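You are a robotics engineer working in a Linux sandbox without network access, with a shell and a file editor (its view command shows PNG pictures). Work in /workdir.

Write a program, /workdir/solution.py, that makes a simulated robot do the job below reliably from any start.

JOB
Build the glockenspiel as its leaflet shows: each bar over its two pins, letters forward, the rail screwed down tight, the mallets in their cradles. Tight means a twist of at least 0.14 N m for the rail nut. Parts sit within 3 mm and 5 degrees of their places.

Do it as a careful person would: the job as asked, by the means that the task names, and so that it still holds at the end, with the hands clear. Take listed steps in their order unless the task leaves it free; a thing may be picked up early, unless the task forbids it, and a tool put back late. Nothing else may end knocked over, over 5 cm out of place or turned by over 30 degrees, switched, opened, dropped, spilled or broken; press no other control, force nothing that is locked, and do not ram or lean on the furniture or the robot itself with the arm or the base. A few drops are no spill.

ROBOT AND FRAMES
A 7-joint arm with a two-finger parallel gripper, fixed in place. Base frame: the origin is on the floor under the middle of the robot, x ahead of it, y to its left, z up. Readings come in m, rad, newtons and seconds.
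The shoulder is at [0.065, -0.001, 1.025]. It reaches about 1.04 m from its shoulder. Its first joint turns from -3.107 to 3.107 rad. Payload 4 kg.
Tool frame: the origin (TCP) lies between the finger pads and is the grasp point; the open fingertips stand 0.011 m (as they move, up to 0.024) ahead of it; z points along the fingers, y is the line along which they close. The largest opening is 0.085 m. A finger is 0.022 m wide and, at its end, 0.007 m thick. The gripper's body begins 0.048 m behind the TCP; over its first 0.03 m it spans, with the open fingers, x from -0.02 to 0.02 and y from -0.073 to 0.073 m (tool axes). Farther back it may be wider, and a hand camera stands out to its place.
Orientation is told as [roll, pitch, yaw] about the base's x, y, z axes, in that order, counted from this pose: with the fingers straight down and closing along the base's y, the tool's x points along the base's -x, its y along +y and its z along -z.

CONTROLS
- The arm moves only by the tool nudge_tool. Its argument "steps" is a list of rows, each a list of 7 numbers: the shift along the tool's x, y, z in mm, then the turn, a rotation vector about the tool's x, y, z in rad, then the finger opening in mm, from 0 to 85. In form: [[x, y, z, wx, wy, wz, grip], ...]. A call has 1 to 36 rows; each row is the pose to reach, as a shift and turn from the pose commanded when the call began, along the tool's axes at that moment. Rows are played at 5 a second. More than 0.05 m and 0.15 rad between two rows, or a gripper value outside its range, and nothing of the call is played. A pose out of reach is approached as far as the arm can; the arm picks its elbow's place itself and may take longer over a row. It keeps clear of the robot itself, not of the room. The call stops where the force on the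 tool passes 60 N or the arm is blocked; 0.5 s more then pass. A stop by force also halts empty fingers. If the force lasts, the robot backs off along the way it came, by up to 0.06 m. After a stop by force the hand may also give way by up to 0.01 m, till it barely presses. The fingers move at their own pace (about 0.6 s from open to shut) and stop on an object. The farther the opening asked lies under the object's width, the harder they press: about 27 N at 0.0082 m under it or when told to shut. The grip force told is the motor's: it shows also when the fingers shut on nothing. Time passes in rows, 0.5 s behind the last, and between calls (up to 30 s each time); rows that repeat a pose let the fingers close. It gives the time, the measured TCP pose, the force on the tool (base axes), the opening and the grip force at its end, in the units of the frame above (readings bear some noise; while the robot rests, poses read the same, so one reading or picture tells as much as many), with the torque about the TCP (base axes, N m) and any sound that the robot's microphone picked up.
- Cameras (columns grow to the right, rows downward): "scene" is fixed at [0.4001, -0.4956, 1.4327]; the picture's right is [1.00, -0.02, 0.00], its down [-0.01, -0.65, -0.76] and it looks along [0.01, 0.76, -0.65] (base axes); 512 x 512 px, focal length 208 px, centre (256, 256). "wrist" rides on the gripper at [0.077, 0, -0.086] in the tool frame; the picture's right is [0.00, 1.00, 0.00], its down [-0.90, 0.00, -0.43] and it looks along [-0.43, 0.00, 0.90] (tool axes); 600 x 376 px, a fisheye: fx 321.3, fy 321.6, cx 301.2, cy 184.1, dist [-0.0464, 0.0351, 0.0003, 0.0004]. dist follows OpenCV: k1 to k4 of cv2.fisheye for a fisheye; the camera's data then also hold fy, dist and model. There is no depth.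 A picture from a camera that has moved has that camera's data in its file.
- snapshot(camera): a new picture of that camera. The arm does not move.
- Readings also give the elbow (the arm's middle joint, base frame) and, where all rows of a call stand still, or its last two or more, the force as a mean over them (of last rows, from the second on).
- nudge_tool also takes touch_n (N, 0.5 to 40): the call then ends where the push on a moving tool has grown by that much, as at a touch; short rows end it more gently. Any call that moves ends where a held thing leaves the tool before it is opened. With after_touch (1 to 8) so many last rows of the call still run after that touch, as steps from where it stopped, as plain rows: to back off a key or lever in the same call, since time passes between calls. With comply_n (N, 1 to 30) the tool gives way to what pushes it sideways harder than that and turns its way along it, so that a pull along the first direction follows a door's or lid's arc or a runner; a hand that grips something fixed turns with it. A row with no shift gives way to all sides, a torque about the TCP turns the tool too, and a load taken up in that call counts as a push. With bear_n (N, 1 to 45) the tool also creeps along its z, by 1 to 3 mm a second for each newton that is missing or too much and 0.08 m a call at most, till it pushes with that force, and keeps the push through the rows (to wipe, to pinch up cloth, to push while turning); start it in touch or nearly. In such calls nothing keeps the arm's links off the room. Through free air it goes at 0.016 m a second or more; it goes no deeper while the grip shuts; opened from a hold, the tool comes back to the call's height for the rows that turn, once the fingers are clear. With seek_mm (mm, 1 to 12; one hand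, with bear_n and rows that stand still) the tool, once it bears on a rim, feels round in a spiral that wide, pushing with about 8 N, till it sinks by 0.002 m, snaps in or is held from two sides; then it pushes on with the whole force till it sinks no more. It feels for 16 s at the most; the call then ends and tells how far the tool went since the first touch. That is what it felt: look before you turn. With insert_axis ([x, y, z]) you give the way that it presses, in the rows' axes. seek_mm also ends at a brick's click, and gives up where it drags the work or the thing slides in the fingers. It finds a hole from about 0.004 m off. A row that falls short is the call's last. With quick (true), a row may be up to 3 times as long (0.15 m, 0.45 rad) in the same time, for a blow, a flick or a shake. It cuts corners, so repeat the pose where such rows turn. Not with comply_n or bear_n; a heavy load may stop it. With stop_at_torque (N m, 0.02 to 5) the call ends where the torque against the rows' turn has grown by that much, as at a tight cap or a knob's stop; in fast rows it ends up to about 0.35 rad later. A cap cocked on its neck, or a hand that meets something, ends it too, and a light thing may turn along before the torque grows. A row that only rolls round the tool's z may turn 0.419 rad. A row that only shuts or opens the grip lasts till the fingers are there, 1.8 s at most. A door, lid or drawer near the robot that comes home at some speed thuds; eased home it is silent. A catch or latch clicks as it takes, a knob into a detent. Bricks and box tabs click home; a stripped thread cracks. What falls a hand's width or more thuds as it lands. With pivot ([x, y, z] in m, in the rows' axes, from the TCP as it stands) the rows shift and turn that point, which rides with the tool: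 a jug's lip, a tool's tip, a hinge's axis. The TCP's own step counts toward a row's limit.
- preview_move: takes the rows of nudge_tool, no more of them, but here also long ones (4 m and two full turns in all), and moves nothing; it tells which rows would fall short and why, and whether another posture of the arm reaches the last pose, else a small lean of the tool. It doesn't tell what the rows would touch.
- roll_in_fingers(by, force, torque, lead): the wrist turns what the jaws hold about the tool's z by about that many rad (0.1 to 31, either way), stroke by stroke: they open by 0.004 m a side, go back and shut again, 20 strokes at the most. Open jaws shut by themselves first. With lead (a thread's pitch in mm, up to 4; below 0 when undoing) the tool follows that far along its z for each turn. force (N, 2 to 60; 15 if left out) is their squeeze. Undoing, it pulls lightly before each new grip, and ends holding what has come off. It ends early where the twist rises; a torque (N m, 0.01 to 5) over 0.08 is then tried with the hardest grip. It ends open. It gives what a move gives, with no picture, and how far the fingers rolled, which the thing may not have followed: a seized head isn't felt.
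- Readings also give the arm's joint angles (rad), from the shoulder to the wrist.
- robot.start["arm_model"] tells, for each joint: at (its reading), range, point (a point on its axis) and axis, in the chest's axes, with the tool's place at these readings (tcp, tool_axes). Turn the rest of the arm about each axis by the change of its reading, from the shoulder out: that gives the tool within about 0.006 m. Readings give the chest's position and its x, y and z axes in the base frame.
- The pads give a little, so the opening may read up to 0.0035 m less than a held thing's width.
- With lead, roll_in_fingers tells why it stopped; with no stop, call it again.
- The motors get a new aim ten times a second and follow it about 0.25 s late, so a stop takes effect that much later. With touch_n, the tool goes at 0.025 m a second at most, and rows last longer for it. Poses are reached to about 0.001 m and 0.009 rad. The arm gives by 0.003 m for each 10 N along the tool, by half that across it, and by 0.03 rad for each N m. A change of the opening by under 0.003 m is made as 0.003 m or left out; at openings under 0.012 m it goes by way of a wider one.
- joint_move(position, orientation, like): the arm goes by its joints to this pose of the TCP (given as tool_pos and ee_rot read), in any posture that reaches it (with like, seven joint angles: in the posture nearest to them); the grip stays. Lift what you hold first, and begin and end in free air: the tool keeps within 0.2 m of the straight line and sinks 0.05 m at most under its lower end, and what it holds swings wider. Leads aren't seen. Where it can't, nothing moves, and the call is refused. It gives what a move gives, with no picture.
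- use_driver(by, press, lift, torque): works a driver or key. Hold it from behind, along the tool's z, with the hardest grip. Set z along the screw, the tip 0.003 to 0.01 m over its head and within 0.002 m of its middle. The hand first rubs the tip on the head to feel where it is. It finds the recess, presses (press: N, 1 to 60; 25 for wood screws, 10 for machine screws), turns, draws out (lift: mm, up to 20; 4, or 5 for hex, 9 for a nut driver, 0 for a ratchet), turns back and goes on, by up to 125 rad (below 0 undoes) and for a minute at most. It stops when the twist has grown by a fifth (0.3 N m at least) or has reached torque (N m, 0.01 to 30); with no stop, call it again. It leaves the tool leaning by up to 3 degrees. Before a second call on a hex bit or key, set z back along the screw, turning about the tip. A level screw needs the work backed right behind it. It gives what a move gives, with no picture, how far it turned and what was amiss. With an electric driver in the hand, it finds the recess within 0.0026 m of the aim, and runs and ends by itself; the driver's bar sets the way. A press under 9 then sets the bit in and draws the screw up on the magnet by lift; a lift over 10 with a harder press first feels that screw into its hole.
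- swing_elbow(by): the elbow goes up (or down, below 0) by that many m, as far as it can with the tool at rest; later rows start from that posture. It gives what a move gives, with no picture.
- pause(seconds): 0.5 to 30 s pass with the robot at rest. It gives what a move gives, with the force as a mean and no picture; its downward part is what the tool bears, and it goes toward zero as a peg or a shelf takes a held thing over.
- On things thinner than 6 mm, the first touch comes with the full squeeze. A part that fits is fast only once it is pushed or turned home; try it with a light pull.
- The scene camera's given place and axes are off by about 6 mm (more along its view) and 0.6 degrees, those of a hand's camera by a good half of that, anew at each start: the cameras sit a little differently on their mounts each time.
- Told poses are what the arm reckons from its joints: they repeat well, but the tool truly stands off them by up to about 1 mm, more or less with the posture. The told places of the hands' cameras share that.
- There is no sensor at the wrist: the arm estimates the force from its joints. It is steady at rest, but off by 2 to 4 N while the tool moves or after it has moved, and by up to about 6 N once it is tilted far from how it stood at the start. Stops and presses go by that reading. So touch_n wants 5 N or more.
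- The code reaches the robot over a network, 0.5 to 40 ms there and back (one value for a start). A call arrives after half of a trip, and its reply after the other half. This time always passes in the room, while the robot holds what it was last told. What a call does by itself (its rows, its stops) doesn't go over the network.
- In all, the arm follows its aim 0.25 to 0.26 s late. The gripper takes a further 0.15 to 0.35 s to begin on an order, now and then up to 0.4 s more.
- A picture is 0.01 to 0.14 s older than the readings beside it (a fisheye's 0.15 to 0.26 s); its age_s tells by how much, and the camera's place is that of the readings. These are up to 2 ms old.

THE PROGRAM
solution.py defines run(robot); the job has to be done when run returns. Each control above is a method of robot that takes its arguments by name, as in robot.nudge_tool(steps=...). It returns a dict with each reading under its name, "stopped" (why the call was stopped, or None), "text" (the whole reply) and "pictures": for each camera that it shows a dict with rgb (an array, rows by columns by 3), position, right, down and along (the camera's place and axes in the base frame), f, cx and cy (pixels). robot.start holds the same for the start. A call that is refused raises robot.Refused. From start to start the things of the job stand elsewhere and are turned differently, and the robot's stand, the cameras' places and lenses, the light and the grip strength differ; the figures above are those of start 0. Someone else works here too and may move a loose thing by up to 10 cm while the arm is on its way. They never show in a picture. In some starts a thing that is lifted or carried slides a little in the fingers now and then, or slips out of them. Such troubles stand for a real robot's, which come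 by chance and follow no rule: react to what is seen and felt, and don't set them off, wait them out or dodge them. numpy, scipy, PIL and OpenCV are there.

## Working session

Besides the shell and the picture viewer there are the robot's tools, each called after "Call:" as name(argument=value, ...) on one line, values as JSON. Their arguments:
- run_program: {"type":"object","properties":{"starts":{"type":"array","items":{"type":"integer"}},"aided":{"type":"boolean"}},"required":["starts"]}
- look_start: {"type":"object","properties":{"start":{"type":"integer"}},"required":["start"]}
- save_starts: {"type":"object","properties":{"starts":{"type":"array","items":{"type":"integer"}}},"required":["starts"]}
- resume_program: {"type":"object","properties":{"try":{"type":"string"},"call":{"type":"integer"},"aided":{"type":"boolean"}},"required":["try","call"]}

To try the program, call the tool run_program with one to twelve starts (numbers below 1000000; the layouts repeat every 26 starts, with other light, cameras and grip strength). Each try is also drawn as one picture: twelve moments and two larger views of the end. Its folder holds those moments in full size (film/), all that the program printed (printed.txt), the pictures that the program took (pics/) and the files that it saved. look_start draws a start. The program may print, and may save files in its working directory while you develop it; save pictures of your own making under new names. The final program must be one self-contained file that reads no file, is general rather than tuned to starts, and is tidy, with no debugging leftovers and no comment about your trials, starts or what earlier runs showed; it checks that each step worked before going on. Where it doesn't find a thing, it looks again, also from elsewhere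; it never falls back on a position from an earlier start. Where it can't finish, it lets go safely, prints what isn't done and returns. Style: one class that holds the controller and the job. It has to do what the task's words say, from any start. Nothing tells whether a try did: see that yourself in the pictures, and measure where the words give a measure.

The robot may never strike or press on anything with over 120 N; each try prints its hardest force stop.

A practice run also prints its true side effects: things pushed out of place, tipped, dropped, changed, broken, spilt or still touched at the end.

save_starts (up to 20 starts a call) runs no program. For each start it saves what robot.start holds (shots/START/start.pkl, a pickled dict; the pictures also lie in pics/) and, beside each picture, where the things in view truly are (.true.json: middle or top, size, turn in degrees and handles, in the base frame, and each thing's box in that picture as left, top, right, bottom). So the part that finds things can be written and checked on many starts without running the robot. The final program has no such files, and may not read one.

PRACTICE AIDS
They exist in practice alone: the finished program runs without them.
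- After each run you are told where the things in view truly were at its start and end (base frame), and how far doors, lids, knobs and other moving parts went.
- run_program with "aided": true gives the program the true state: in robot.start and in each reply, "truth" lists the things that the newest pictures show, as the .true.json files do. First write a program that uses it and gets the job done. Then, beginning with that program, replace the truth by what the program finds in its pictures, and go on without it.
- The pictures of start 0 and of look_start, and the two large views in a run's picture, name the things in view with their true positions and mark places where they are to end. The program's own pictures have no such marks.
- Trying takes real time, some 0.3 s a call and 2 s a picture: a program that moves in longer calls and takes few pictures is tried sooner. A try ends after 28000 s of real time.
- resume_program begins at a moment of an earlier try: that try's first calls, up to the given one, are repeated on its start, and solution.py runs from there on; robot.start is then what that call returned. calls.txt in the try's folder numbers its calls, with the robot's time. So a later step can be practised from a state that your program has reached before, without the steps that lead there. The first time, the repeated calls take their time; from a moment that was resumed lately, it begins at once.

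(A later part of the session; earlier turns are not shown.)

Call:
run_program(starts=[146,157,158,159,160,161,162,163,164,165,166,167])

```text
start 146: the program ran to its end; ended at 1142 s after 733 calls; force stops 0; side effects: none; picture: runs/072_start146/film.png
truly, at the start (base frame, m): glockenspiel frame middle [0.644, 0.369, 0.756], turned -44.0 degrees; tone bar middle [0.39, 0.521, 0.742], turned -46.0 degrees; tone bar middle [0.855, 0.016, 0.742], turned -43.0 degrees; tone bar middle [0.741, 0.123, 0.742], turned -43.0 degrees; tone bar middle [0.318, 0.596, 0.742], turned -46.0 degrees; tone bar middle [0.779, 0.087, 0.742], turned -43.0 degrees; tone bar middle [0.426, 0.483, 0.742], turned -46.0 degrees; tone bar middle [0.817, 0.052, 0.742], turned -43.0 degrees; tone bar middle [0.354, 0.558, 0.742], turned -46.0 degrees; keeper rail middle [0.527, 0.206, 0.729], turned -48.0 degrees; mallet middle [0.505, 0.662, 0.744], turned -46.0 degrees; mallet middle [0.924, 0.198, 0.744], turned -43.0 degrees; rail nut middle [0.492, 0.558, 0.736], turned -129.0 degrees; rail nut middle [0.558, 0.254, 0.731], turned 65.0 degrees; c six piano key middle [0.157, 0.747, 0.794], turned to -0.0 degrees (shut 0.0, open 3.0); b five piano key middle [0.135, 0.755, 0.794], turned to -0.0 degrees (shut 0.0, open 3.0)
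truly, at the end (base frame, m): glockenspiel frame middle [0.643, 0.369, 0.756], turned -44.0 degrees; tone bar middle [0.583, 0.464, 0.759], turned -44.0 degrees; tone bar middle [0.608, 0.443, 0.759], turned -44.0 degrees; tone bar middle [0.631, 0.423, 0.759], turned -44.0 degrees; tone bar middle [0.654, 0.402, 0.759], turned -44.0 degrees; tone bar middle [0.678, 0.383, 0.759], turned -44.0 degrees; tone bar middle [0.701, 0.363, 0.759], turned -44.0 degrees; tone bar middle [0.725, 0.342, 0.759], turned -44.0 degrees; tone bar middle [0.747, 0.32, 0.759], turned -44.0 degrees; keeper rail middle [0.69, 0.417, 0.772], turned -44.0 degrees; mallet middle [0.582, 0.301, 0.751], turned -44.0 degrees; mallet middle [0.6, 0.32, 0.751], turned -44.0 degrees; rail nut middle [0.586, 0.519, 0.782], turned -152.0 degrees; rail nut middle [0.795, 0.316, 0.782], turned 2.0 degrees; parts rest middle [0.84, 0.114, 0.738], turned -43.0 degrees; glockenspiel leaflet middle [0.854, 0.5, 0.858], turned -46.0 degrees
truly, parts that move: c six piano key turns from 0 (shut) to 3 (open) degrees: -0 at the start, -0 to -0 on the way, -0 at the end; b five piano key turns from 0 (shut) to 3 (open) degrees: -0 at the start, -0 to -0 on the way, -0 at the end
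The glockenspiel is built.

start 157: the program ran to its end; ended at 1081 s after 681 calls; force stops 0; side effects: none; picture: runs/072_start157/film.png
truly, at the start (base frame, m): glockenspiel frame middle [0.561, 0.366, 0.756], turned -46.0 degrees; tone bar middle [0.317, 0.499, 0.742], turned -45.0 degrees; tone bar middle [0.767, 0.063, 0.742], turned -46.0 degrees; tone bar middle [0.659, 0.175, 0.742], turned -46.0 degrees; tone bar middle [0.243, 0.572, 0.742], turned -45.0 degrees; tone bar middle [0.695, 0.138, 0.742], turned -46.0 degrees; tone bar middle [0.354, 0.462, 0.742], turned -45.0 degrees; tone bar middle [0.731, 0.1, 0.742], turned -46.0 degrees; tone bar middle [0.28, 0.535, 0.742], turned -45.0 degrees; keeper rail middle [0.451, 0.254, 0.729], turned -45.0 degrees; mallet middle [0.428, 0.643, 0.744], turned -45.0 degrees; mallet middle [0.846, 0.241, 0.744], turned -46.0 degrees; rail nut middle [0.341, 0.308, 0.731], turned -34.0 degrees; rail nut middle [0.501, 0.235, 0.731], turned -133.0 degrees; parts rest middle [0.34, 0.56, 0.738], turned -45.0 degrees
truly, at the end (base frame, m): glockenspiel frame middle [0.56, 0.366, 0.756], turned -47.0 degrees; tone bar middle [0.505, 0.463, 0.759], turned -47.0 degrees; tone bar middle [0.528, 0.442, 0.759], turned -46.0 degrees; tone bar middle [0.551, 0.421, 0.759], turned -46.0 degrees; tone bar middle [0.573, 0.4, 0.759], turned -46.0 degrees; tone bar middle [0.595, 0.378, 0.759], turned -46.0 degrees; tone bar middle [0.617, 0.356, 0.759], turned -46.0 degrees; tone bar middle [0.641, 0.335, 0.759], turned -47.0 degrees; tone bar middle [0.663, 0.313, 0.759], turned -46.0 degrees; keeper rail middle [0.609, 0.412, 0.772], turned -47.0 degrees; mallet middle [0.496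, 0.3, 0.751], turned -47.0 degrees; mallet middle [0.515, 0.318, 0.751], turned -47.0 degrees; rail nut middle [0.51, 0.519, 0.782], turned -54.0 degrees; rail nut middle [0.709, 0.306, 0.782], turned -161.0 degrees; parts rest middle [0.341, 0.56, 0.738], turned -44.0 degrees; parts rest middle [0.757, 0.161, 0.738], turned -46.0 degrees
truly, parts that move: c six piano key turns from 0 (shut) to 3 (open) degrees: -0 at the start, -0 to -0 on the way, -0 at the end; b five piano key turns from 0 (shut) to 3 (open) degrees: -0 at the start, -0 to -0 on the way, -0 at the end
The blue bar: the arm stopped on its way: stopped in row 10: the held thing left the tool; the commanded pose is now the measured one.
The glockenspiel is built.

start 158: the program ran to its end; ended at 1046 s after 640 calls; force stops 0; side effects: none; picture: runs/072_start158/film.png
truly, at the start (base frame, m): glockenspiel frame middle [0.464, 0.327, 0.756], turned -49.0 degrees; tone bar middle [0.189, 0.451, 0.742], turned -45.0 degrees; tone bar middle [0.647, -0.009, 0.742], turned -45.0 degrees; tone bar middle [0.536, 0.101, 0.742], turned -45.0 degrees; tone bar middle [0.116, 0.525, 0.742], turned -45.0 degrees; tone bar middle [0.573, 0.065, 0.742], turned -45.0 degrees; tone bar middle [0.226, 0.414, 0.742], turned -45.0 degrees; tone bar middle [0.61, 0.028, 0.742], turned -45.0 degrees; tone bar middle [0.153, 0.488, 0.742], turned -45.0 degrees; keeper rail middle [0.359, 0.207, 0.729], turned -46.0 degrees; mallet middle [0.302, 0.594, 0.744], turned -45.0 degrees; mallet middle [0.721, 0.172, 0.744], turned -45.0 degrees; rail nut middle [0.185, 0.585, 0.736], turned 146.0 degrees; rail nut middle [0.394, 0.114, 0.731], turned 77.0 degrees; parts rest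 middle [0.214, 0.512, 0.738], turned -45.0 degrees; glockenspiel leaflet middle [0.638, 0.522, 0.858], turned -45.0 degrees
truly, at the end (base frame, m): glockenspiel frame middle [0.464, 0.328, 0.756], turned -50.0 degrees; tone bar middle [0.413, 0.428, 0.759], turned -50.0 degrees; tone bar middle [0.435, 0.406, 0.759], turned -49.0 degrees; tone bar middle [0.457, 0.383, 0.759], turned -49.0 degrees; tone bar middle [0.478, 0.361, 0.759], turned -49.0 degrees; tone bar middle [0.499, 0.339, 0.759], turned -49.0 degrees; tone bar middle [0.521, 0.316, 0.759], turned -49.0 degrees; tone bar middle [0.543, 0.293, 0.759], turned -50.0 degrees; tone bar middle [0.563, 0.271, 0.759], turned -49.0 degrees; keeper rail middle [0.515, 0.372, 0.772], turned -50.0 degrees; mallet middle [0.396, 0.266, 0.751], turned -50.0 degrees; mallet middle [0.416, 0.283, 0.751], turned -49.0 degrees; rail nut middle [0.42, 0.483, 0.782], turned 120.0 degrees; rail nut middle [0.61, 0.261, 0.782], turned 44.0 degrees; parts rest middle [0.214, 0.512, 0.738], turned -45.0 degrees; parts rest middle [0.634, 0.089, 0.738], turned -45.0 degrees
truly, parts that move: c six piano key turns from 0 (shut) to 3 (open) degrees: -0 at the start, -0 to -0 on the way, -0 at the end; a sharp five piano key turns from 0 (shut) to 3 (open) degrees: -0 at the start, -0 to -0 on the way, -0 at the end
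The glockenspiel is built.

start 159: the program ran to its end; ended at 1112 s after 716 calls; force stops 0; side effects: none; picture: runs/072_start159/film.png
truly, at the start (base frame, m): glockenspiel frame middle [0.598, 0.407, 0.756], turned -50.0 degrees; tone bar middle [0.354, 0.538, 0.742], turned -44.0 degrees; tone bar middle [0.788, 0.056, 0.742], turned -42.0 degrees; tone bar middle [0.672, 0.161, 0.742], turned -42.0 degrees; tone bar middle [0.28, 0.611, 0.742], turned -44.0 degrees; tone bar middle [0.711, 0.126, 0.742], turned -42.0 degrees; tone bar middle [0.391, 0.501, 0.742], turned -44.0 degrees; tone bar middle [0.75, 0.091, 0.742], turned -42.0 degrees; tone bar middle [0.317, 0.574, 0.742], turned -44.0 degrees; keeper rail middle [0.479, 0.284, 0.729], turned -45.0 degrees; mallet middle [0.464, 0.682, 0.744], turned -44.0 degrees; mallet middle [0.854, 0.24, 0.744], turned -42.0 degrees; rail nut middle [0.366, 0.667, 0.736], turned 82.0 degrees; rail nut middle [0.517, 0.195, 0.731], turned -135.0 degrees; parts rest middle [0.377, 0.599, 0.738], turned -44.0 degrees; c six piano key middle [0.122, 0.782, 0.794], turned to -0.0 degrees (shut 0.0, open 3.0)
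truly, at the end (base frame, m): glockenspiel frame middle [0.598, 0.407, 0.756], turned -51.0 degrees; tone bar middle [0.55, 0.507, 0.759], turned -51.0 degrees; tone bar middle [0.572, 0.485, 0.759], turned -51.0 degrees; tone bar middle [0.593, 0.462, 0.759], turned -51.0 degrees; tone bar middle [0.613, 0.439, 0.759], turned -50.0 degrees; tone bar middle [0.634, 0.416, 0.759], turned -51.0 degrees; tone bar middle [0.655, 0.394, 0.759], turned -51.0 degrees; tone bar middle [0.676, 0.371, 0.759], turned -51.0 degrees; tone bar middle [0.697, 0.348, 0.759], turned -51.0 degrees; keeper rail middle [0.65, 0.45, 0.772], turned -51.0 degrees; mallet middle [0.53, 0.346, 0.751], turned -51.0 degrees; mallet middle [0.551, 0.362, 0.751], turned -51.0 degrees; rail nut middle [0.558, 0.562, 0.782], turned 49.0 degrees; rail nut middle [0.743, 0.336, 0.782], turned -169.0 degrees; parts rest middle [0.378, 0.6, 0.738], turned -44.0 degrees; glockenspiel leaflet middle [0.792, 0.565, 0.858], turned -46.0 degrees
truly, parts that move: c six piano key turns from 0 (shut) to 3 (open) degrees: -0 at the start, -0 to -0 on the way, -0 at the end
The glockenspiel is built.

start 160: the program ran to its end; ended at 1069 s after 659 calls; force stops 0; side effects: none; picture: runs/072_start160/film.png
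truly, at the start (base frame, m): glockenspiel frame middle [0.538, 0.326, 0.756], turned -41.0 degrees; tone bar middle [0.273, 0.468, 0.742], turned -46.0 degrees; tone bar middle [0.728, -0.032, 0.742], turned -47.0 degrees; tone bar middle [0.621, 0.082, 0.742], turned -47.0 degrees; tone bar middle [0.201, 0.543, 0.742], turned -46.0 degrees; tone bar middle [0.657, 0.044, 0.742], turned -47.0 degrees; tone bar middle [0.309, 0.43, 0.742], turned -46.0 degrees; tone bar middle [0.692, 0.006, 0.742], turned -47.0 degrees; tone bar middle [0.237, 0.506, 0.742], turned -46.0 degrees; keeper rail middle [0.388, 0.218, 0.729], turned -41.0 degrees; mallet middle [0.388, 0.609, 0.744], turned -46.0 degrees; mallet middle [0.809, 0.145, 0.744], turned -47.0 degrees; rail nut middle [0.311, 0.589, 0.736], turned 26.0 degrees; rail nut middle [0.533, 0.078, 0.731], turned -136.0 degrees; c six piano key middle [0.051, 0.711, 0.794], turned to -0.0 degrees (shut 0.0, open 3.0); b five piano key middle [0.029, 0.719, 0.794], turned to -0.0 degrees (shut 0.0, open 3.0)
truly, at the end (base frame, m): glockenspiel frame middle [0.538, 0.326, 0.756], turned -41.0 degrees; tone bar middle [0.473, 0.417, 0.759], turned -41.0 degrees; tone bar middle [0.498, 0.398, 0.759], turned -41.0 degrees; tone bar middle [0.523, 0.38, 0.759], turned -41.0 degrees; tone bar middle [0.547, 0.361, 0.759], turned -41.0 degrees; tone bar middle [0.571, 0.341, 0.759], turned -41.0 degrees; tone bar middle [0.596, 0.323, 0.759], turned -40.0 degrees; tone bar middle [0.621, 0.304, 0.759], turned -41.0 degrees; tone bar middle [0.644, 0.284, 0.759], turned -41.0 degrees; keeper rail middle [0.582, 0.377, 0.772], turned -41.0 degrees; mallet middle [0.48, 0.255, 0.751], turned -41.0 degrees; mallet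 middle [0.497, 0.274, 0.751], turned -41.0 degrees; rail nut middle [0.472, 0.473, 0.782], turned -17.0 degrees; rail nut middle [0.692, 0.281, 0.782], turned -161.0 degrees; parts rest middle [0.719, 0.066, 0.738], turned -47.0 degrees; parts rest middle [0.298, 0.528, 0.738], turned -46.0 degrees
truly, parts that move: c six piano key turns from 0 (shut) to 3 (open) degrees: -0 at the start, -0 to -0 on the way, -0 at the end; b five piano key turns from 0 (shut) to 3 (open) degrees: -0 at the start, -0 to -0 on the way, -0 at the end
The glockenspiel is built.

start 161: the program ran to its end; ended at 1165 s after 724 calls; force stops 0; side effects: none; picture: runs/072_start161/film.png
truly, at the start (base frame, m): glockenspiel frame middle [0.559, 0.364, 0.756], turned -45.0 degrees; tone bar middle [0.298, 0.502, 0.742], turned -47.0 degrees; tone bar middle [0.815, 0.044, 0.742], turned -46.0 degrees; tone bar middle [0.706, 0.156, 0.742], turned -46.0 degrees; tone bar middle [0.226, 0.578, 0.742], turned -47.0 degrees; tone bar middle [0.743, 0.119, 0.742], turned -46.0 degrees; tone bar middle [0.333, 0.464, 0.742], turned -47.0 degrees; tone bar middle [0.779, 0.082, 0.742], turned -46.0 degrees; tone bar middle [0.262, 0.54, 0.742], turned -47.0 degrees; keeper rail middle [0.427, 0.262, 0.729], turned 130.0 degrees; mallet middle [0.413, 0.642, 0.744], turned -47.0 degrees; mallet middle [0.893, 0.223, 0.744], turned -46.0 degrees; rail nut middle [0.315, 0.679, 0.736], turned 71.0 degrees; rail nut middle [0.772, 0.298, 0.731], turned 154.0 degrees; parts rest middle [0.323, 0.562, 0.738], turned -47.0 degrees; c six piano key middle [0.086, 0.747, 0.794], turned to -0.0 degrees (shut 0.0, open 3.0)
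truly, at the end (base frame, m): glockenspiel frame middle [0.558, 0.362, 0.756], turned -46.0 degrees; tone bar middle [0.502, 0.459, 0.759], turned -46.0 degrees; tone bar middle [0.525, 0.438, 0.759], turned -46.0 degrees; tone bar middle [0.548, 0.417, 0.759], turned -46.0 degrees; tone bar middle [0.57, 0.396, 0.759], turned -47.0 degrees; tone bar middle [0.594, 0.374, 0.759], turned -46.0 degrees; tone bar middle [0.616, 0.353, 0.759], turned -46.0 degrees; tone bar middle [0.639, 0.333, 0.759], turned -46.0 degrees; tone bar middle [0.66, 0.311, 0.759], turned -46.0 degrees; keeper rail middle [0.607, 0.409, 0.772], turned 134.0 degrees; mallet middle [0.513, 0.314, 0.751], turned -46.0 degrees; mallet middle [0.495, 0.296, 0.751], turned -46.0 degrees; rail nut middle [0.506, 0.514, 0.782], turned 12.0 degrees; rail nut middle [0.708, 0.304, 0.782], turned 125.0 degrees; parts rest middle [0.324, 0.563, 0.738], turned -47.0 degrees; glockenspiel leaflet middle [0.749, 0.554, 0.858], turned -45.0 degrees
truly, parts that move: c six piano key turns from 0 (shut) to 3 (open) degrees: -0 at the start, -0 to -0 on the way, -0 at the end
The blue bar: stopped in row 5: the held thing left the tool; the commanded pose is now the measured one.
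The rail: the arm stopped on its way: stopped in row 4: the held thing left the tool; the commanded pose is now the measured one.
The left nut: the arm stopped on its way: stopped in row 6: the held thing left the tool; the commanded pose is now the measured one.
The glockenspiel is built.

start 162: the program ran to its end; ended at 1085 s after 665 calls; force stops 0; side effects: none; picture: runs/072_start162/film.png
truly, at the start (base frame, m): glockenspiel frame middle [0.538, 0.343, 0.756], turned -47.0 degrees; tone bar middle [0.26, 0.459, 0.742], turned -46.0 degrees; tone bar middle [0.759, -0.005, 0.742], turned -39.0 degrees; tone bar middle [0.638, 0.092, 0.742], turned -39.0 degrees; tone bar middle [0.187, 0.534, 0.742], turned -46.0 degrees; tone bar middle [0.678, 0.06, 0.742], turned -39.0 degrees; tone bar middle [0.296, 0.422, 0.742], turned -46.0 degrees; tone bar middle [0.719, 0.027, 0.742], turned -39.0 degrees; tone bar middle [0.223, 0.496, 0.742], turned -46.0 degrees; keeper rail middle [0.416, 0.204, 0.729], turned 127.0 degrees; mallet middle [0.373, 0.601, 0.744], turned -46.0 degrees; mallet middle [0.814, 0.182, 0.744], turned -39.0 degrees; rail nut middle [0.459, 0.649, 0.731], turned 75.0 degrees; rail nut middle [0.726, 0.188, 0.736], turned -121.0 degrees; parts rest middle [0.284, 0.52, 0.738], turned -46.0 degrees; c six piano key middle [0.051, 0.711, 0.794], turned to -0.0 degrees (shut 0.0, open 3.0)
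truly, at the end (base frame, m): glockenspiel frame middle [0.537, 0.344, 0.756], turned -47.0 degrees; tone bar middle [0.482, 0.441, 0.759], turned -46.0 degrees; tone bar middle [0.505, 0.421, 0.759], turned -46.0 degrees; tone bar middle [0.527, 0.4, 0.759], turned -47.0 degrees; tone bar middle [0.55, 0.378, 0.759], turned -46.0 degrees; tone bar middle [0.572, 0.357, 0.759], turned -46.0 degrees; tone bar middle [0.595, 0.336, 0.759], turned -46.0 degrees; tone bar middle [0.618, 0.314, 0.759], turned -46.0 degrees; tone bar middle [0.639, 0.292, 0.759], turned -47.0 degrees; keeper rail middle [0.586, 0.391, 0.772], turned 133.0 degrees; mallet middle [0.473, 0.279, 0.751], turned -47.0 degrees; mallet middle [0.492, 0.297, 0.751], turned -47.0 degrees; rail nut middle [0.486, 0.497, 0.782], turned 79.0 degrees; rail nut middle [0.686, 0.285, 0.782], turned -139.0 degrees; parts rest middle [0.285, 0.52, 0.738], turned -46.0 degrees; glockenspiel leaflet middle [0.733, 0.502, 0.858], turned -44.0 degrees
truly, parts that move: c six piano key turns from 0 (shut) to 3 (open) degrees: -0 at the start, -0 to -0 on the way, -0 at the end
The teal bar: stopped in row 5: the held thing left the tool; the commanded pose is now the measured one.
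The glockenspiel is built.

start 163: the program ran to its end; ended at 1141 s after 698 calls; force stops 0; side effects: none; picture: runs/072_start163/film.png
truly, at the start (base frame, m): glockenspiel frame middle [0.58, 0.255, 0.756], turned -43.0 degrees; tone bar middle [0.339, 0.382, 0.742], turned -42.0 degrees; tone bar middle [0.773, -0.084, 0.742], turned -57.0 degrees; tone bar middle [0.689, 0.047, 0.742], turned -57.0 degrees; tone bar middle [0.262, 0.451, 0.742], turned -42.0 degrees; tone bar middle [0.717, 0.003, 0.742], turned -57.0 degrees; tone bar middle [0.378, 0.347, 0.742], turned -42.0 degrees; tone bar middle [0.745, -0.04, 0.742], turned -57.0 degrees; tone bar middle [0.301, 0.416, 0.742], turned -42.0 degrees; keeper rail middle [0.48, 0.144, 0.729], turned -48.0 degrees; mallet middle [0.443, 0.531, 0.744], turned -42.0 degrees; mallet middle [0.885, 0.076, 0.744], turned -57.0 degrees; rail nut middle [0.473, 0.604, 0.731], turned 112.0 degrees; rail nut middle [0.51, 0.037, 0.731], turned 145.0 degrees; parts rest middle [0.36, 0.444, 0.738], turned -42.0 degrees
truly, at the end (base frame, m): glockenspiel frame middle [0.58, 0.255, 0.756], turned -43.0 degrees; tone bar middle [0.519, 0.349, 0.759], turned -43.0 degrees; tone bar middle [0.544, 0.329, 0.759], turned -43.0 degrees; tone bar middle [0.568, 0.309, 0.759], turned -43.0 degrees; tone bar middle [0.59, 0.289, 0.759], turned -44.0 degrees; tone bar middle [0.615, 0.269, 0.759], turned -43.0 degrees; tone bar middle [0.639, 0.249, 0.759], turned -44.0 degrees; tone bar middle [0.662, 0.229, 0.759], turned -44.0 degrees; tone bar middle [0.685, 0.209, 0.759], turned -43.0 degrees; keeper rail middle [0.626, 0.303, 0.772], turned -43.0 degrees; mallet middle [0.52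, 0.185, 0.751], turned -43.0 degrees; mallet middle [0.538, 0.204, 0.751], turned -43.0 degrees; rail nut middle [0.52, 0.404, 0.782], turned 93.0 degrees; rail nut middle [0.732, 0.204, 0.782], turned 124.0 degrees; parts rest middle [0.36, 0.444, 0.738], turned -42.0 degrees; parts rest middle [0.782, 0.014, 0.738], turned -57.0 degrees
truly, parts that move: c six piano key turns from 0 (shut) to 3 (open) degrees: -0 at the start, -0 to -0 on the way, -0 at the end; a sharp five piano key turns from 0 (shut) to 3 (open) degrees: -0 at the start, -0 to -0 on the way, -0 at the end; b five piano key turns from 0 (shut) to 3 (open) degrees: -0 at the start, -0 to -0 on the way, -0 at the end
The orange bar: the arm stopped on its way: stopped in row 5: the held thing left the tool; the commanded pose is now the measured one.
The orange bar: it is not where it was.
The orange bar: the arm stopped on its way: stopped in row 4: the held thing left the tool; the commanded pose is now the measured one.
The glockenspiel is built.

start 164: the program ran to its end; ended at 1097 s after 681 calls; force stops 0; side effects: none; picture: runs/072_start164/film.png
truly, at the start (base frame, m): glockenspiel frame middle [0.655, 0.303, 0.756], turned -49.0 degrees; tone bar middle [0.381, 0.425, 0.742], turned -45.0 degrees; tone bar middle [0.835, -0.029, 0.742], turned -45.0 degrees; tone bar middle [0.725, 0.081, 0.742], turned -45.0 degrees; tone bar middle [0.308, 0.498, 0.742], turned -45.0 degrees; tone bar middle [0.762, 0.044, 0.742], turned -45.0 degrees; tone bar middle [0.418, 0.388, 0.742], turned -45.0 degrees; tone bar middle [0.798, 0.008, 0.742], turned -45.0 degrees; tone bar middle [0.344, 0.462, 0.742], turned -45.0 degrees; keeper rail middle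 [0.491, 0.171, 0.729], turned -47.0 degrees; mallet middle [0.493, 0.568, 0.744], turned -45.0 degrees; mallet middle [0.91, 0.151, 0.744], turned -45.0 degrees; rail nut middle [0.267, 0.511, 0.731], turned -71.0 degrees; rail nut middle [0.904, -0.034, 0.731], turned -125.0 degrees
truly, at the end (base frame, m): glockenspiel frame middle [0.654, 0.304, 0.756], turned -50.0 degrees; tone bar middle [0.604, 0.404, 0.759], turned -50.0 degrees; tone bar middle [0.626, 0.382, 0.759], turned -49.0 degrees; tone bar middle [0.647, 0.359, 0.759], turned -50.0 degrees; tone bar middle [0.668, 0.337, 0.759], turned -49.0 degrees; tone bar middle [0.689, 0.315, 0.759], turned -50.0 degrees; tone bar middle [0.711, 0.292, 0.759], turned -50.0 degrees; tone bar middle [0.732, 0.27, 0.759], turned -50.0 degrees; tone bar middle [0.753, 0.246, 0.759], turned -49.0 degrees; keeper rail middle [0.706, 0.347, 0.772], turned -50.0 degrees; mallet middle [0.586, 0.242, 0.751], turned -50.0 degrees; mallet middle [0.606, 0.259, 0.751], turned -50.0 degrees; rail nut middle [0.611, 0.459, 0.782], turned -140.0 degrees; rail nut middle [0.8, 0.237, 0.782], turned -151.0 degrees; parts rest middle [0.405, 0.486, 0.738], turned -45.0 degrees; glockenspiel leaflet middle [0.793, 0.503, 0.858], turned -45.0 degrees
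truly, parts that move: c six piano key turns from 0 (shut) to 3 (open) degrees: -0 at the start, -0 to -0 on the way, -0 at the end; g sharp five piano key turns from 0 (shut) to 3 (open) degrees: -0 at the start, -0 to -0 on the way, -0 at the end; f sharp five piano key turns from 0 (shut) to 3 (open) degrees: -0 at the start, -0 to -0 on the way, -0 at the end; a sharp five piano key turns from 0 (shut) to 3 (open) degrees: -0 at the start, -0 to -0 on the way, -0 at the end; b five piano key turns from 0 (shut) to 3 (open) degrees: -0 at the start, -0 to -0 on the way, -0 at the end
The glockenspiel is built.

start 165: the program ran to its end; ended at 1044 s after 664 calls; force stops 0; side effects: none; picture: runs/072_start165/film.png
truly, at the start (base frame, m): glockenspiel frame middle [0.612, 0.251, 0.756], turned -45.0 degrees; tone bar middle [0.334, 0.39, 0.742], turned -48.0 degrees; tone bar middle [0.785, -0.091, 0.742], turned -48.0 degrees; tone bar middle [0.681, 0.025, 0.742], turned -48.0 degrees; tone bar middle [0.264, 0.467, 0.742], turned -48.0 degrees; tone bar middle [0.716, -0.014, 0.742], turned -48.0 degrees; tone bar middle [0.369, 0.352, 0.742], turned -48.0 degrees; tone bar middle [0.751, -0.053, 0.742], turned -48.0 degrees; tone bar middle [0.299, 0.429, 0.742], turned -48.0 degrees; keeper rail middle [0.484, 0.145, 0.729], turned -43.0 degrees; mallet middle [0.452, 0.528, 0.744], turned -48.0 degrees; mallet middle [0.871, 0.084, 0.744], turned -48.0 degrees; rail nut middle [0.453, 0.126, 0.731], turned 131.0 degrees; rail nut middle [0.845, 0.054, 0.736], turned -66.0 degrees
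truly, at the end (base frame, m): glockenspiel frame middle [0.611, 0.253, 0.756], turned -46.0 degrees; tone bar middle [0.555, 0.349, 0.759], turned -46.0 degrees; tone bar middle [0.577, 0.328, 0.759], turned -46.0 degrees; tone bar middle [0.601, 0.307, 0.759], turned -46.0 degrees; tone bar middle [0.622, 0.286, 0.759], turned -45.0 degrees; tone bar middle [0.646, 0.265, 0.759], turned -46.0 degrees; tone bar middle [0.669, 0.245, 0.759], turned -46.0 degrees; tone bar middle [0.692, 0.224, 0.759], turned -46.0 degrees; tone bar middle [0.713, 0.202, 0.759], turned -46.0 degrees; keeper rail middle [0.659, 0.299, 0.772], turned -46.0 degrees; mallet middle [0.548, 0.186, 0.751], turned -46.0 degrees; mallet middle [0.566, 0.204, 0.751], turned -46.0 degrees; rail nut middle [0.558, 0.404, 0.782], turned 105.0 degrees; rail nut middle [0.761, 0.195, 0.782], turned -93.0 degrees; parts rest middle [0.779, 0.007, 0.738], turned -48.0 degrees; parts rest middle [0.361, 0.45, 0.738], turned -48.0 degrees
truly, parts that move: c six piano key turns from 0 (shut) to 3 (open) degrees: -0 at the start, -0 to -0 on the way, -0 at the end; a sharp five piano key turns from 0 (shut) to 3 (open) degrees: -0 at the start, -0 to -0 on the way, -0 at the end; b five piano key turns from 0 (shut) to 3 (open) degrees: -0 at the start, -0 to -0 on the way, -0 at the end
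The glockenspiel is built.

start 166: the program ran to its end; ended at 1030 s after 642 calls; force stops 0; side effects: none; picture: runs/072_start166/film.png
truly, at the start (base frame, m): glockenspiel frame middle [0.544, 0.323, 0.756], turned -45.0 degrees; tone bar middle [0.281, 0.458, 0.742], turned -45.0 degrees; tone bar middle [0.746, 0.022, 0.742], turned -46.0 degrees; tone bar middle [0.637, 0.134, 0.742], turned -46.0 degrees; tone bar middle [0.207, 0.531, 0.742], turned -45.0 degrees; tone bar middle [0.674, 0.097, 0.742], turned -46.0 degrees; tone bar middle [0.318, 0.421, 0.742], turned -45.0 degrees; tone bar middle [0.71, 0.06, 0.742], turned -46.0 degrees; tone bar middle [0.244, 0.494, 0.742], turned -45.0 degrees; keeper rail middle [0.397, 0.191, 0.729], turned 131.0 degrees; mallet middle [0.392, 0.602, 0.744], turned -45.0 degrees; mallet middle [0.823, 0.202, 0.744], turned -46.0 degrees; rail nut middle [0.338, 0.32, 0.731], turned 145.0 degrees; rail nut middle [0.806, 0.154, 0.736], turned -119.0 degrees; parts rest middle [0.305, 0.519, 0.738], turned -45.0 degrees
truly, at the end (base frame, m): glockenspiel frame middle [0.544, 0.323, 0.756], turned -46.0 degrees; tone bar middle [0.487, 0.418, 0.759], turned -46.0 degrees; tone bar middle [0.511, 0.398, 0.759], turned -45.0 degrees; tone bar middle [0.533, 0.378, 0.759], turned -46.0 degrees; tone bar middle [0.557, 0.356, 0.759], turned -45.0 degrees; tone bar middle [0.58, 0.335, 0.759], turned -46.0 degrees; tone bar middle [0.602, 0.314, 0.759], turned -46.0 degrees; tone bar middle [0.626, 0.294, 0.759], turned -46.0 degrees; tone bar middle [0.648, 0.272, 0.759], turned -45.0 degrees; keeper rail middle [0.593, 0.369, 0.772], turned 134.0 degrees; mallet middle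 [0.482, 0.255, 0.751], turned -46.0 degrees; mallet middle [0.5, 0.273, 0.751], turned -46.0 degrees; rail nut middle [0.49, 0.474, 0.782], turned 114.0 degrees; rail nut middle [0.695, 0.266, 0.782], turned -147.0 degrees; parts rest middle [0.735, 0.12, 0.738], turned -46.0 degrees; parts rest middle [0.305, 0.519, 0.738], turned -45.0 degrees
truly, parts that move: c six piano key turns from 0 (shut) to 3 (open) degrees: -0 at the start, -0 to -0 on the way, -0 at the end; b five piano key turns from 0 (shut) to 3 (open) degrees: -0 at the start, -0 to -0 on the way, -0 at the end
The glockenspiel is built.

start 167: the program ran to its end; ended at 1056 s after 664 calls; force stops 0; side effects: none; picture: runs/072_start167/film.png
truly, at the start (base frame, m): glockenspiel frame middle [0.589, 0.305, 0.756], turned -47.0 degrees; tone bar middle [0.314, 0.43, 0.742], turned -45.0 degrees; tone bar middle [0.785, -0.053, 0.742], turned -46.0 degrees; tone bar middle [0.677, 0.059, 0.742], turned -46.0 degrees; tone bar middle [0.24, 0.503, 0.742], turned -45.0 degrees; tone bar middle [0.713, 0.022, 0.742], turned -46.0 degrees; tone bar middle [0.351, 0.393, 0.742], turned -45.0 degrees; tone bar middle [0.749, -0.015, 0.742], turned -46.0 degrees; tone bar middle [0.277, 0.467, 0.742], turned -45.0 degrees; keeper rail middle [0.487, 0.155, 0.729], turned -54.0 degrees; mallet middle [0.425, 0.574, 0.744], turned -45.0 degrees; mallet middle [0.863, 0.126, 0.744], turned -46.0 degrees; rail nut middle [0.18, 0.402, 0.731], turned 14.0 degrees; c six piano key middle [0.086, 0.676, 0.794], turned to -0.0 degrees (shut 0.0, open 3.0); b five piano key middle [0.064, 0.684, 0.794], turned to -0.0 degrees (shut 0.0, open 3.0); parts rest middle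 [0.338, 0.491, 0.738], turned -45.0 degrees
truly, at the end (base frame, m): glockenspiel frame middle [0.588, 0.305, 0.756], turned -47.0 degrees; tone bar middle [0.533, 0.401, 0.759], turned -47.0 degrees; tone bar middle [0.556, 0.381, 0.759], turned -48.0 degrees; tone bar middle [0.579, 0.359, 0.759], turned -47.0 degrees; tone bar middle [0.601, 0.338, 0.759], turned -47.0 degrees; tone bar middle [0.624, 0.317, 0.759], turned -47.0 degrees; tone bar middle [0.646, 0.294, 0.759], turned -47.0 degrees; tone bar middle [0.668, 0.273, 0.759], turned -47.0 degrees; tone bar middle [0.69, 0.251, 0.759], turned -46.0 degrees; keeper rail middle [0.638, 0.35, 0.772], turned -47.0 degrees; mallet middle [0.543, 0.257, 0.751], turned -47.0 degrees; mallet middle [0.524, 0.24, 0.751], turned -47.0 degrees; rail nut middle [0.538, 0.458, 0.782], turned -17.0 degrees; rail nut middle [0.737, 0.244, 0.782], turned 59.0 degrees; glockenspiel leaflet middle [0.757, 0.474, 0.858], turned -46.0 degrees; parts rest middle [0.338, 0.491, 0.738], turned -45.0 degrees
truly, parts that move: c six piano key turns from 0 (shut) to 3 (open) degrees: -0 at the start, -0 to -0 on the way, -0 at the end; b five piano key turns from 0 (shut) to 3 (open) degrees: -0 at the start, -0 to -0 on the way, -0 at the end; a sharp five piano key turns from 0 (shut) to 3 (open) degrees: -0 at the start, -0 to -0 on the way, -0 at the end
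The glockenspiel is built.
```

```bash
cd /workdir; cmp solution.py dev/old/v67_solution.py && echo same; wc -l solution.py; grep -n -i -E "DEV|debug|truth|start [0-9]|open\(|pickle|imwrite|np\.save" solution.py | head; ls runs | tail -14; ls runs/072_start167
```

```text
same
1818 solution.py
071_start61
071_start66
072_start146
072_start157
072_start158
072_start159
072_start160
072_start161
072_start162
072_start163
072_start164
072_start165
072_start166
072_start167
calls.txt
film
film.png
pics
printed.txt
solution.py
```

```bash
cd /workdir; sed -n 1,260p solution.py
```

```text
"""Builds the glockenspiel: eight bars, the keeper rail, two nuts and two mallets.

Poses are 4 x 4 matrices in the base frame, lengths are metres. The axes of the instrument's
frame stand on the table under its middle: x runs from the long bars to the short ones, y from
the mallets to the rail. Parts are found as outlines in the pictures of the hand's camera, and
each is aimed from a picture that shows it in the fingers together with its place.
"""
from contextlib import suppress
from functools import partial
from itertools import islice, product
from types import SimpleNamespace

import cv2
import numpy as np
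from scipy.optimize import least_squares
from scipy.spatial.transform import Rotation

MM = 1e-3
UP = np.array([0.0, 0.0, 1.0])

# The kit. Bars are listed in the leaflet's order.
BAR_NAMES = ['red', 'orange', 'yellow', 'green', 'teal', 'blue', 'purple', 'pink']
BAR_HUES = [(-7, 13), (16, 36), (37, 70), (105, 145), (152, 195), (203, 235), (258, 320), (325, 362)]
BAR_LENGTHS = 0.15 * 2 ** (-np.array([0, 2, 4, 5, 7, 9, 11, 12]) / 24)
BAR_WIDTH, BAR_HEIGHT, BAR_HOLE = 25 * MM, 5 * MM, 2.85 * MM
NODE = 0.276                      # a bar's holes lie this share of its length from its middle
PIN_X, ROW_Y, FELT_Z = (31 * np.arange(8) - 108.5) * MM, 67.5 * MM, 32 * MM
PINS = np.array([(x, y) for x, length in zip(PIN_X, BAR_LENGTHS) for y in (ROW_Y, ROW_Y - 2 * NODE * length)])
PLATE, FEET, BEVEL = np.array([160, 107.5, 12]) * MM, 3 * MM, 1.7 * MM
STUD_X, COLLAR_Z, STUD_Z = 146 * MM, 43 * MM, 62 * MM
RAIL_HALF, RAIL_HOLE = np.array([158, 9, 4]) * MM, 3.5 * MM
NUT_RADIUS, NUT_HEIGHT, NUT_BORE = 11 * MM, 12 * MM, 3.2 * MM
SHAFT_RADIUS, TAIL_X, HEAD_X, HEAD_RADIUS = 3.5 * MM, -100 * MM, 98 * MM, 9.5 * MM
CRADLE_Y, CRADLE_Z = (-65.5 * MM, -91.5 * MM), 25.5 * MM
MAT = np.array([100, 150, 5]) * MM          # the bars and mallets come on two such mats
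MAT_BARS_Y, MAT_MALLET_Y, SLAT_Z, REST_MALLET_Z = -60 * MM, 121 * MM, 15 * MM, 19 * MM
LEAFLET_WIDTH, LEAFLET_HEIGHT, LEAFLET_LEAN = 420 * MM, 300 * MM, 0.49
PLATE_COLOUR = np.array([1.0, 0.72, 0.44])
PALE_HUE = 27.5                   # from here on wood is the plate's or a slat's, not the dark rail's
TABLE_Z = 0.725                   # first guess of a table's height; it is measured
WORK_AREA = (0.5, 0.36)           # how far from the frame's middle a part is sought

# The hand.
UPPER_ARM, FOREARM, WRIST_TO_TCP = 0.4208, 0.3143, 0.3095
EASY_STRETCH, FULL_STRETCH = 0.69, 0.729
MOUNT_PLACE, MOUNT_ANGLES = (0.0768, 0.0, -0.0866), (-0.445, 0.0, np.pi / 2)
PAD_HALF = 11 * MM
APPROACH = 32 * MM                # the fingers wait this far over a part for a last look
SURVEYS = ((0.29, 0.0), (0.25, 0.06), (0.25, -0.06))      # camera distance, shift of the looks
TWIST = 0.4                       # N m at which a stroke on a nut ends
KNURL = 0.34 * MM                 # the least that the fingers part when their pads slip round a nut


def pose(place=(0, 0, 0), turn=(0, 0, 0)):
    """A pose from a place and a rotation vector or matrix."""
    out = np.eye(4)
    out[:3, :3] = turn if np.ndim(turn) == 2 else Rotation.from_rotvec(turn).as_matrix()
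    out[:3, 3] = place
    return out


def flat(place, yaw=0.0):
    return pose(place, (0, 0, yaw))


def inv(a):
    return pose(-a[:3, 3] @ a[:3, :3], a[:3, :3].T)


def apply(a, points):
    return np.asarray(points) @ a[:3, :3].T + a[:3, 3]


def shifted(a, by):
    return pose(a[:3, 3] + by, a[:3, :3])


def rotvec(a):
    return Rotation.from_matrix(a[:3, :3]).as_rotvec()


def gap(a, b):
    """The distance and the angle between two poses."""
    d = inv(a) @ b
    return np.linalg.norm(d[:3, 3]), np.linalg.norm(rotvec(d))


def blend(a, b, share):
    d = inv(a) @ b
    return a @ pose(d[:3, 3] * share, rotvec(d) * share)


def yaw_of(a):
    return np.arctan2(a[1, 0], a[0, 0])


def tilt_of(a):
    return np.arccos(np.clip(abs(a[2, 2]), 0, 1))


def wrap(angle):
    return (angle + np.pi) % (2 * np.pi) - np.pi


def unit(v):
    v = np.asarray(v, float)
    return v / (np.linalg.norm(v, axis=-1, keepdims=True) + 1e-12)


def hand(place, heading, lean=0.0):
    """A tool pose with the camera on the side `heading` and the fingers leaning that way."""
    ahead = np.array([np.cos(heading), np.sin(heading), 0.0])
    x = np.cos(lean) * ahead + np.sin(lean) * UP
    z = np.sin(lean) * ahead - np.cos(lean) * UP
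    return pose(place, np.column_stack([x, np.cross(z, x), z]))


def hue_and_saturation(colours):
    return cv2.cvtColor(np.nanmedian(colours, 0).astype(np.float32)[None, None], cv2.COLOR_RGB2HSV)[0, 0, :2]


def tint_match(part, colours):
    """How well the colours on a part's face suit it, from 0 to 1. A bar is glossy and may glare white."""
    if not len(colours):
        return 0.0
    glossy = part.kind == 'bar'
    colours = colours if glossy else np.median(colours, 0, keepdims=True)
    hue, saturation, value = cv2.cvtColor(np.float32(colours)[None], cv2.COLOR_RGB2HSV)[0].T
    suits = ((hue - part.hues[0] + 12) % 360 < np.ptp(part.hues) + 24) & (saturation > (0.25 if glossy else 0.15))
    glares = (colours.min(1) > 150) & (value > 205) & glossy
    return min(np.maximum(suits, 0.7 * glares).mean() / 0.8, 1) ** 2


def tip_length(opening):
    """How far the fingertips stand ahead of the TCP at an opening."""
    return np.interp(opening / MM, [0, 12, 25, 35, 45, 60, 85], [24.2, 24.6, 24.2, 23.4, 22.2, 19.1, 11.3]) * MM


# Outlines are rows of: point, tangent, outward direction, colour change going outward (0: any).

def marks(points, tangents, outward, tint=(0, 0, 0)):
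    return np.hstack(np.broadcast_arrays(np.atleast_2d(points), tangents, outward, np.asarray(tint, float)))


def line(a, b, outward, tint=(0, 0, 0), step=4 * MM, least=6):
    a, b = np.asarray(a, float), np.asarray(b, float)
    length = np.linalg.norm(b - a)
    spare = min(1.5 * MM / length, 0.3)
    share = np.linspace(spare, 1 - spare, max(least, int(length / step)))[:, None]
    return marks(a + share * (b - a), unit(b - a), unit(outward), tint)


def ring(centre, radius, tint=(0, 0, 0), angles=np.arange(12) * np.pi / 6):
    out = np.column_stack([np.cos(angles), np.sin(angles), 0 * angles])
    return marks(np.asarray(centre) + radius * out, np.cross(UP, out), out, tint)


def box_outline(eye, place, half, tint=(0, 0, 0), step=4 * MM, creases=False):
    """The silhouette of a box with the pose `place`, as seen from `eye`, and the creases within it."""
    eye, axes, rows = apply(inv(place), eye), np.eye(3), []
    for (along, i, j), si, sj in product(((0, 1, 2), (1, 0, 2), (2, 0, 1)), (-1, 1), (-1, 1)):
        facing = np.array([si * eye[i] - half[i], sj * eye[j] - half[j]]) / np.linalg.norm(eye)
        if (facing.prod() < 0 or creases and facing.min() > 0.2) and half[along] > 3 * MM:
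            middle = si * half[i] * axes[i] + sj * half[j] * axes[j]
            ends = apply(place, [middle - half[along] * axes[along], middle + half[along] * axes[along]])
            rows.append(line(*ends, place[:3, :3] @ (si * axes[i] + sj * axes[j]), tint, step))
    return np.vstack(rows)


def rod_outline(eye, a, b, radius, tint=(0, 0, 0), least=3):
    a, b = np.asarray(a, float), np.asarray(b, float)
    side = unit(np.cross(b - a, eye - a))
    return np.vstack([line(a + s * radius * side, b + s * radius * side, s * side, tint, least=least) for s in (-1, 1)])


def ball_outline(eye, centre, radius, away, tint=(0, 0, 0), spread=1.2, count=7):
    """The part of a ball's silhouette that faces `away`."""
    sight = unit(np.asarray(centre) - eye)
    side = unit(np.cross(sight, away))
    angles = np.linspace(-spread, spread, count)[:, None]
    out = np.cos(angles) * np.cross(side, sight) + np.sin(angles) * side
    return marks(centre + radius * out, np.cross(sight, out), out, tint)


def post_outline(eye, foot, radius, height, tint, count=7):
    """An upright cylinder: the near rim of its foot and its sides."""
    foot = np.asarray(foot, float)
    arc = np.arctan2(*(eye - foot)[1::-1]) + np.linspace(-1.3, 1.3, count)
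    return np.vstack([ring(foot, radius, tint, arc), rod_outline(eye, foot, foot + height * UP, radius, tint, least=2)])


def plate_outline(eye):
    """The silhouette of the frame's plate, which stands on feet and has rounded edges."""
    half = np.r_[PLATE[:2], (PLATE[2] - FEET) / 2]
    rows = box_outline(eye, pose((FEET + half[2]) * UP), half - BEVEL, (-0.7, 0, 0.7))
    normal = unit(np.cross(rows[:, 3:6], rows[:, :3] - eye))
    rows[:, :3] += BEVEL * normal * np.sign((normal * rows[:, 6:9]).sum(1, keepdims=True))
    return rows


def frame_outline(eye):
    """The two felts, the plate, the pins, and the studs with their collars."""
    rows = [box_outline(eye, flat((0, ROW_Y, FELT_Z - 0.65 * MM)), np.array([125.85, 4.92, 0.65]) * MM, (0.3, 1, 0)),
            box_outline(eye, flat((0, -2.57 * MM, FELT_Z - 0.65 * MM), 0.1138), np.array([128.65, 5.87, 0.65]) * MM,
                        (0.3, 1, 0)),
            plate_outline(eye)]
    for x, y in PINS:
        rows.append(post_outline(eye, (x, y, FELT_Z + 0.6 * MM), 2 * MM, 7.25 * MM, (1, 0, 0), 4))
        rows.append(ball_outline(eye, (x, y, FELT_Z + 7.85 * MM), 2 * MM, UP, (1, 0, 0), count=4))
    for x in (-STUD_X, STUD_X):
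        rows.append(post_outline(eye, (x, ROW_Y, 30.8 * MM), 6.65 * MM, 12 * MM, (-0.3, -0.3, 1)))
        rows.append(rod_outline(eye, (x, ROW_Y, 52 * MM), (x, ROW_Y, STUD_Z - MM), 3 * MM, least=5))
    return np.vstack(rows)


def bar_outline(index, eye):
    """A bar has its origin in its middle and its letter at the end toward -x."""
    length = BAR_LENGTHS[index]
    top = np.sign(eye[2]) * BAR_HEIGHT / 2
    holes = [ring((s * NODE * length, 0, top), BAR_HOLE) for s in (-1, 1) if abs(unit(eye)[2]) > 0.4]
    half = np.array([length, BAR_WIDTH, BAR_HEIGHT]) / 2
    return np.vstack([box_outline(eye, pose(), half, step=2.5 * MM, creases=True), *holes])


def rail_outline(eye):
    top = np.copysign(RAIL_HALF[2], eye[2])
    holes = [ring((s * STUD_X, 0, top), RAIL_HOLE) for s in (-1, 1) if abs(unit(eye)[2]) > 0.4]
    return np.vstack([box_outline(eye, pose(), RAIL_HALF, creases=True), *holes])


def nut_outline(eye):
    """A nut's silhouette, the crease over its wall, and its bore unless the eye looks through that from close by."""
    top, angles, distance = np.copysign(NUT_HEIGHT / 2, eye[2]) * UP, np.arange(36) * np.pi / 18, np.linalg.norm(eye)
    wall = (eye[0] * np.cos(angles) + eye[1] * np.sin(angles) - NUT_RADIUS) / distance
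    face = (abs(eye[2]) - NUT_HEIGHT / 2) / distance
    rows = [ring(top, NUT_RADIUS, angles=angles[(wall * face <= 0) | (np.minimum(wall, face) > 0.25)]),
            ring(-top, NUT_RADIUS, angles=angles[wall > 0])]
    if wall.max() > 0.25:
        rows.append(rod_outline(eye, -top, top, NUT_RADIUS, least=2 if face > 0.5 else 6))
    if face > 0.5 and (wall.max() > 0.25 or distance > 0.14):
        rows.append(ring(top, NUT_BORE, (0.6, 0.6, 0.6), angles[::2]))
    return np.vstack(rows)


def turned_outline(outline, order, eye):
    """The outline of a thing that stands on its edge, with its axes in another order."""
    rows = outline(eye[np.argsort(order)])
    return np.hstack([rows[:, first:first + 3][:, order] for first in (0, 3, 6)] + [rows[:, 9:]])


def mallet_outline(eye):
    """By the light, the shaft is brighter or just paler than what lies under it; its points take turns to try both."""
    axis = np.array([1.0, 0, 0])
    shaft = rod_outline(eye, TAIL_X * axis, (HEAD_X - HEAD_RADIUS + 0.6 * MM) * axis, SHAFT_RADIUS, (-1, 0, 0.4))
    shaft[::2, 9:] = (0.5, 0, -1)
    head = ball_outline(eye, HEAD_X * axis, HEAD_RADIUS, axis, (0.6, 0.6, 0.6), spread=2.3, count=30)
    return np.vstack([shaft, head])


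def leaflet_outline(_eye):
```

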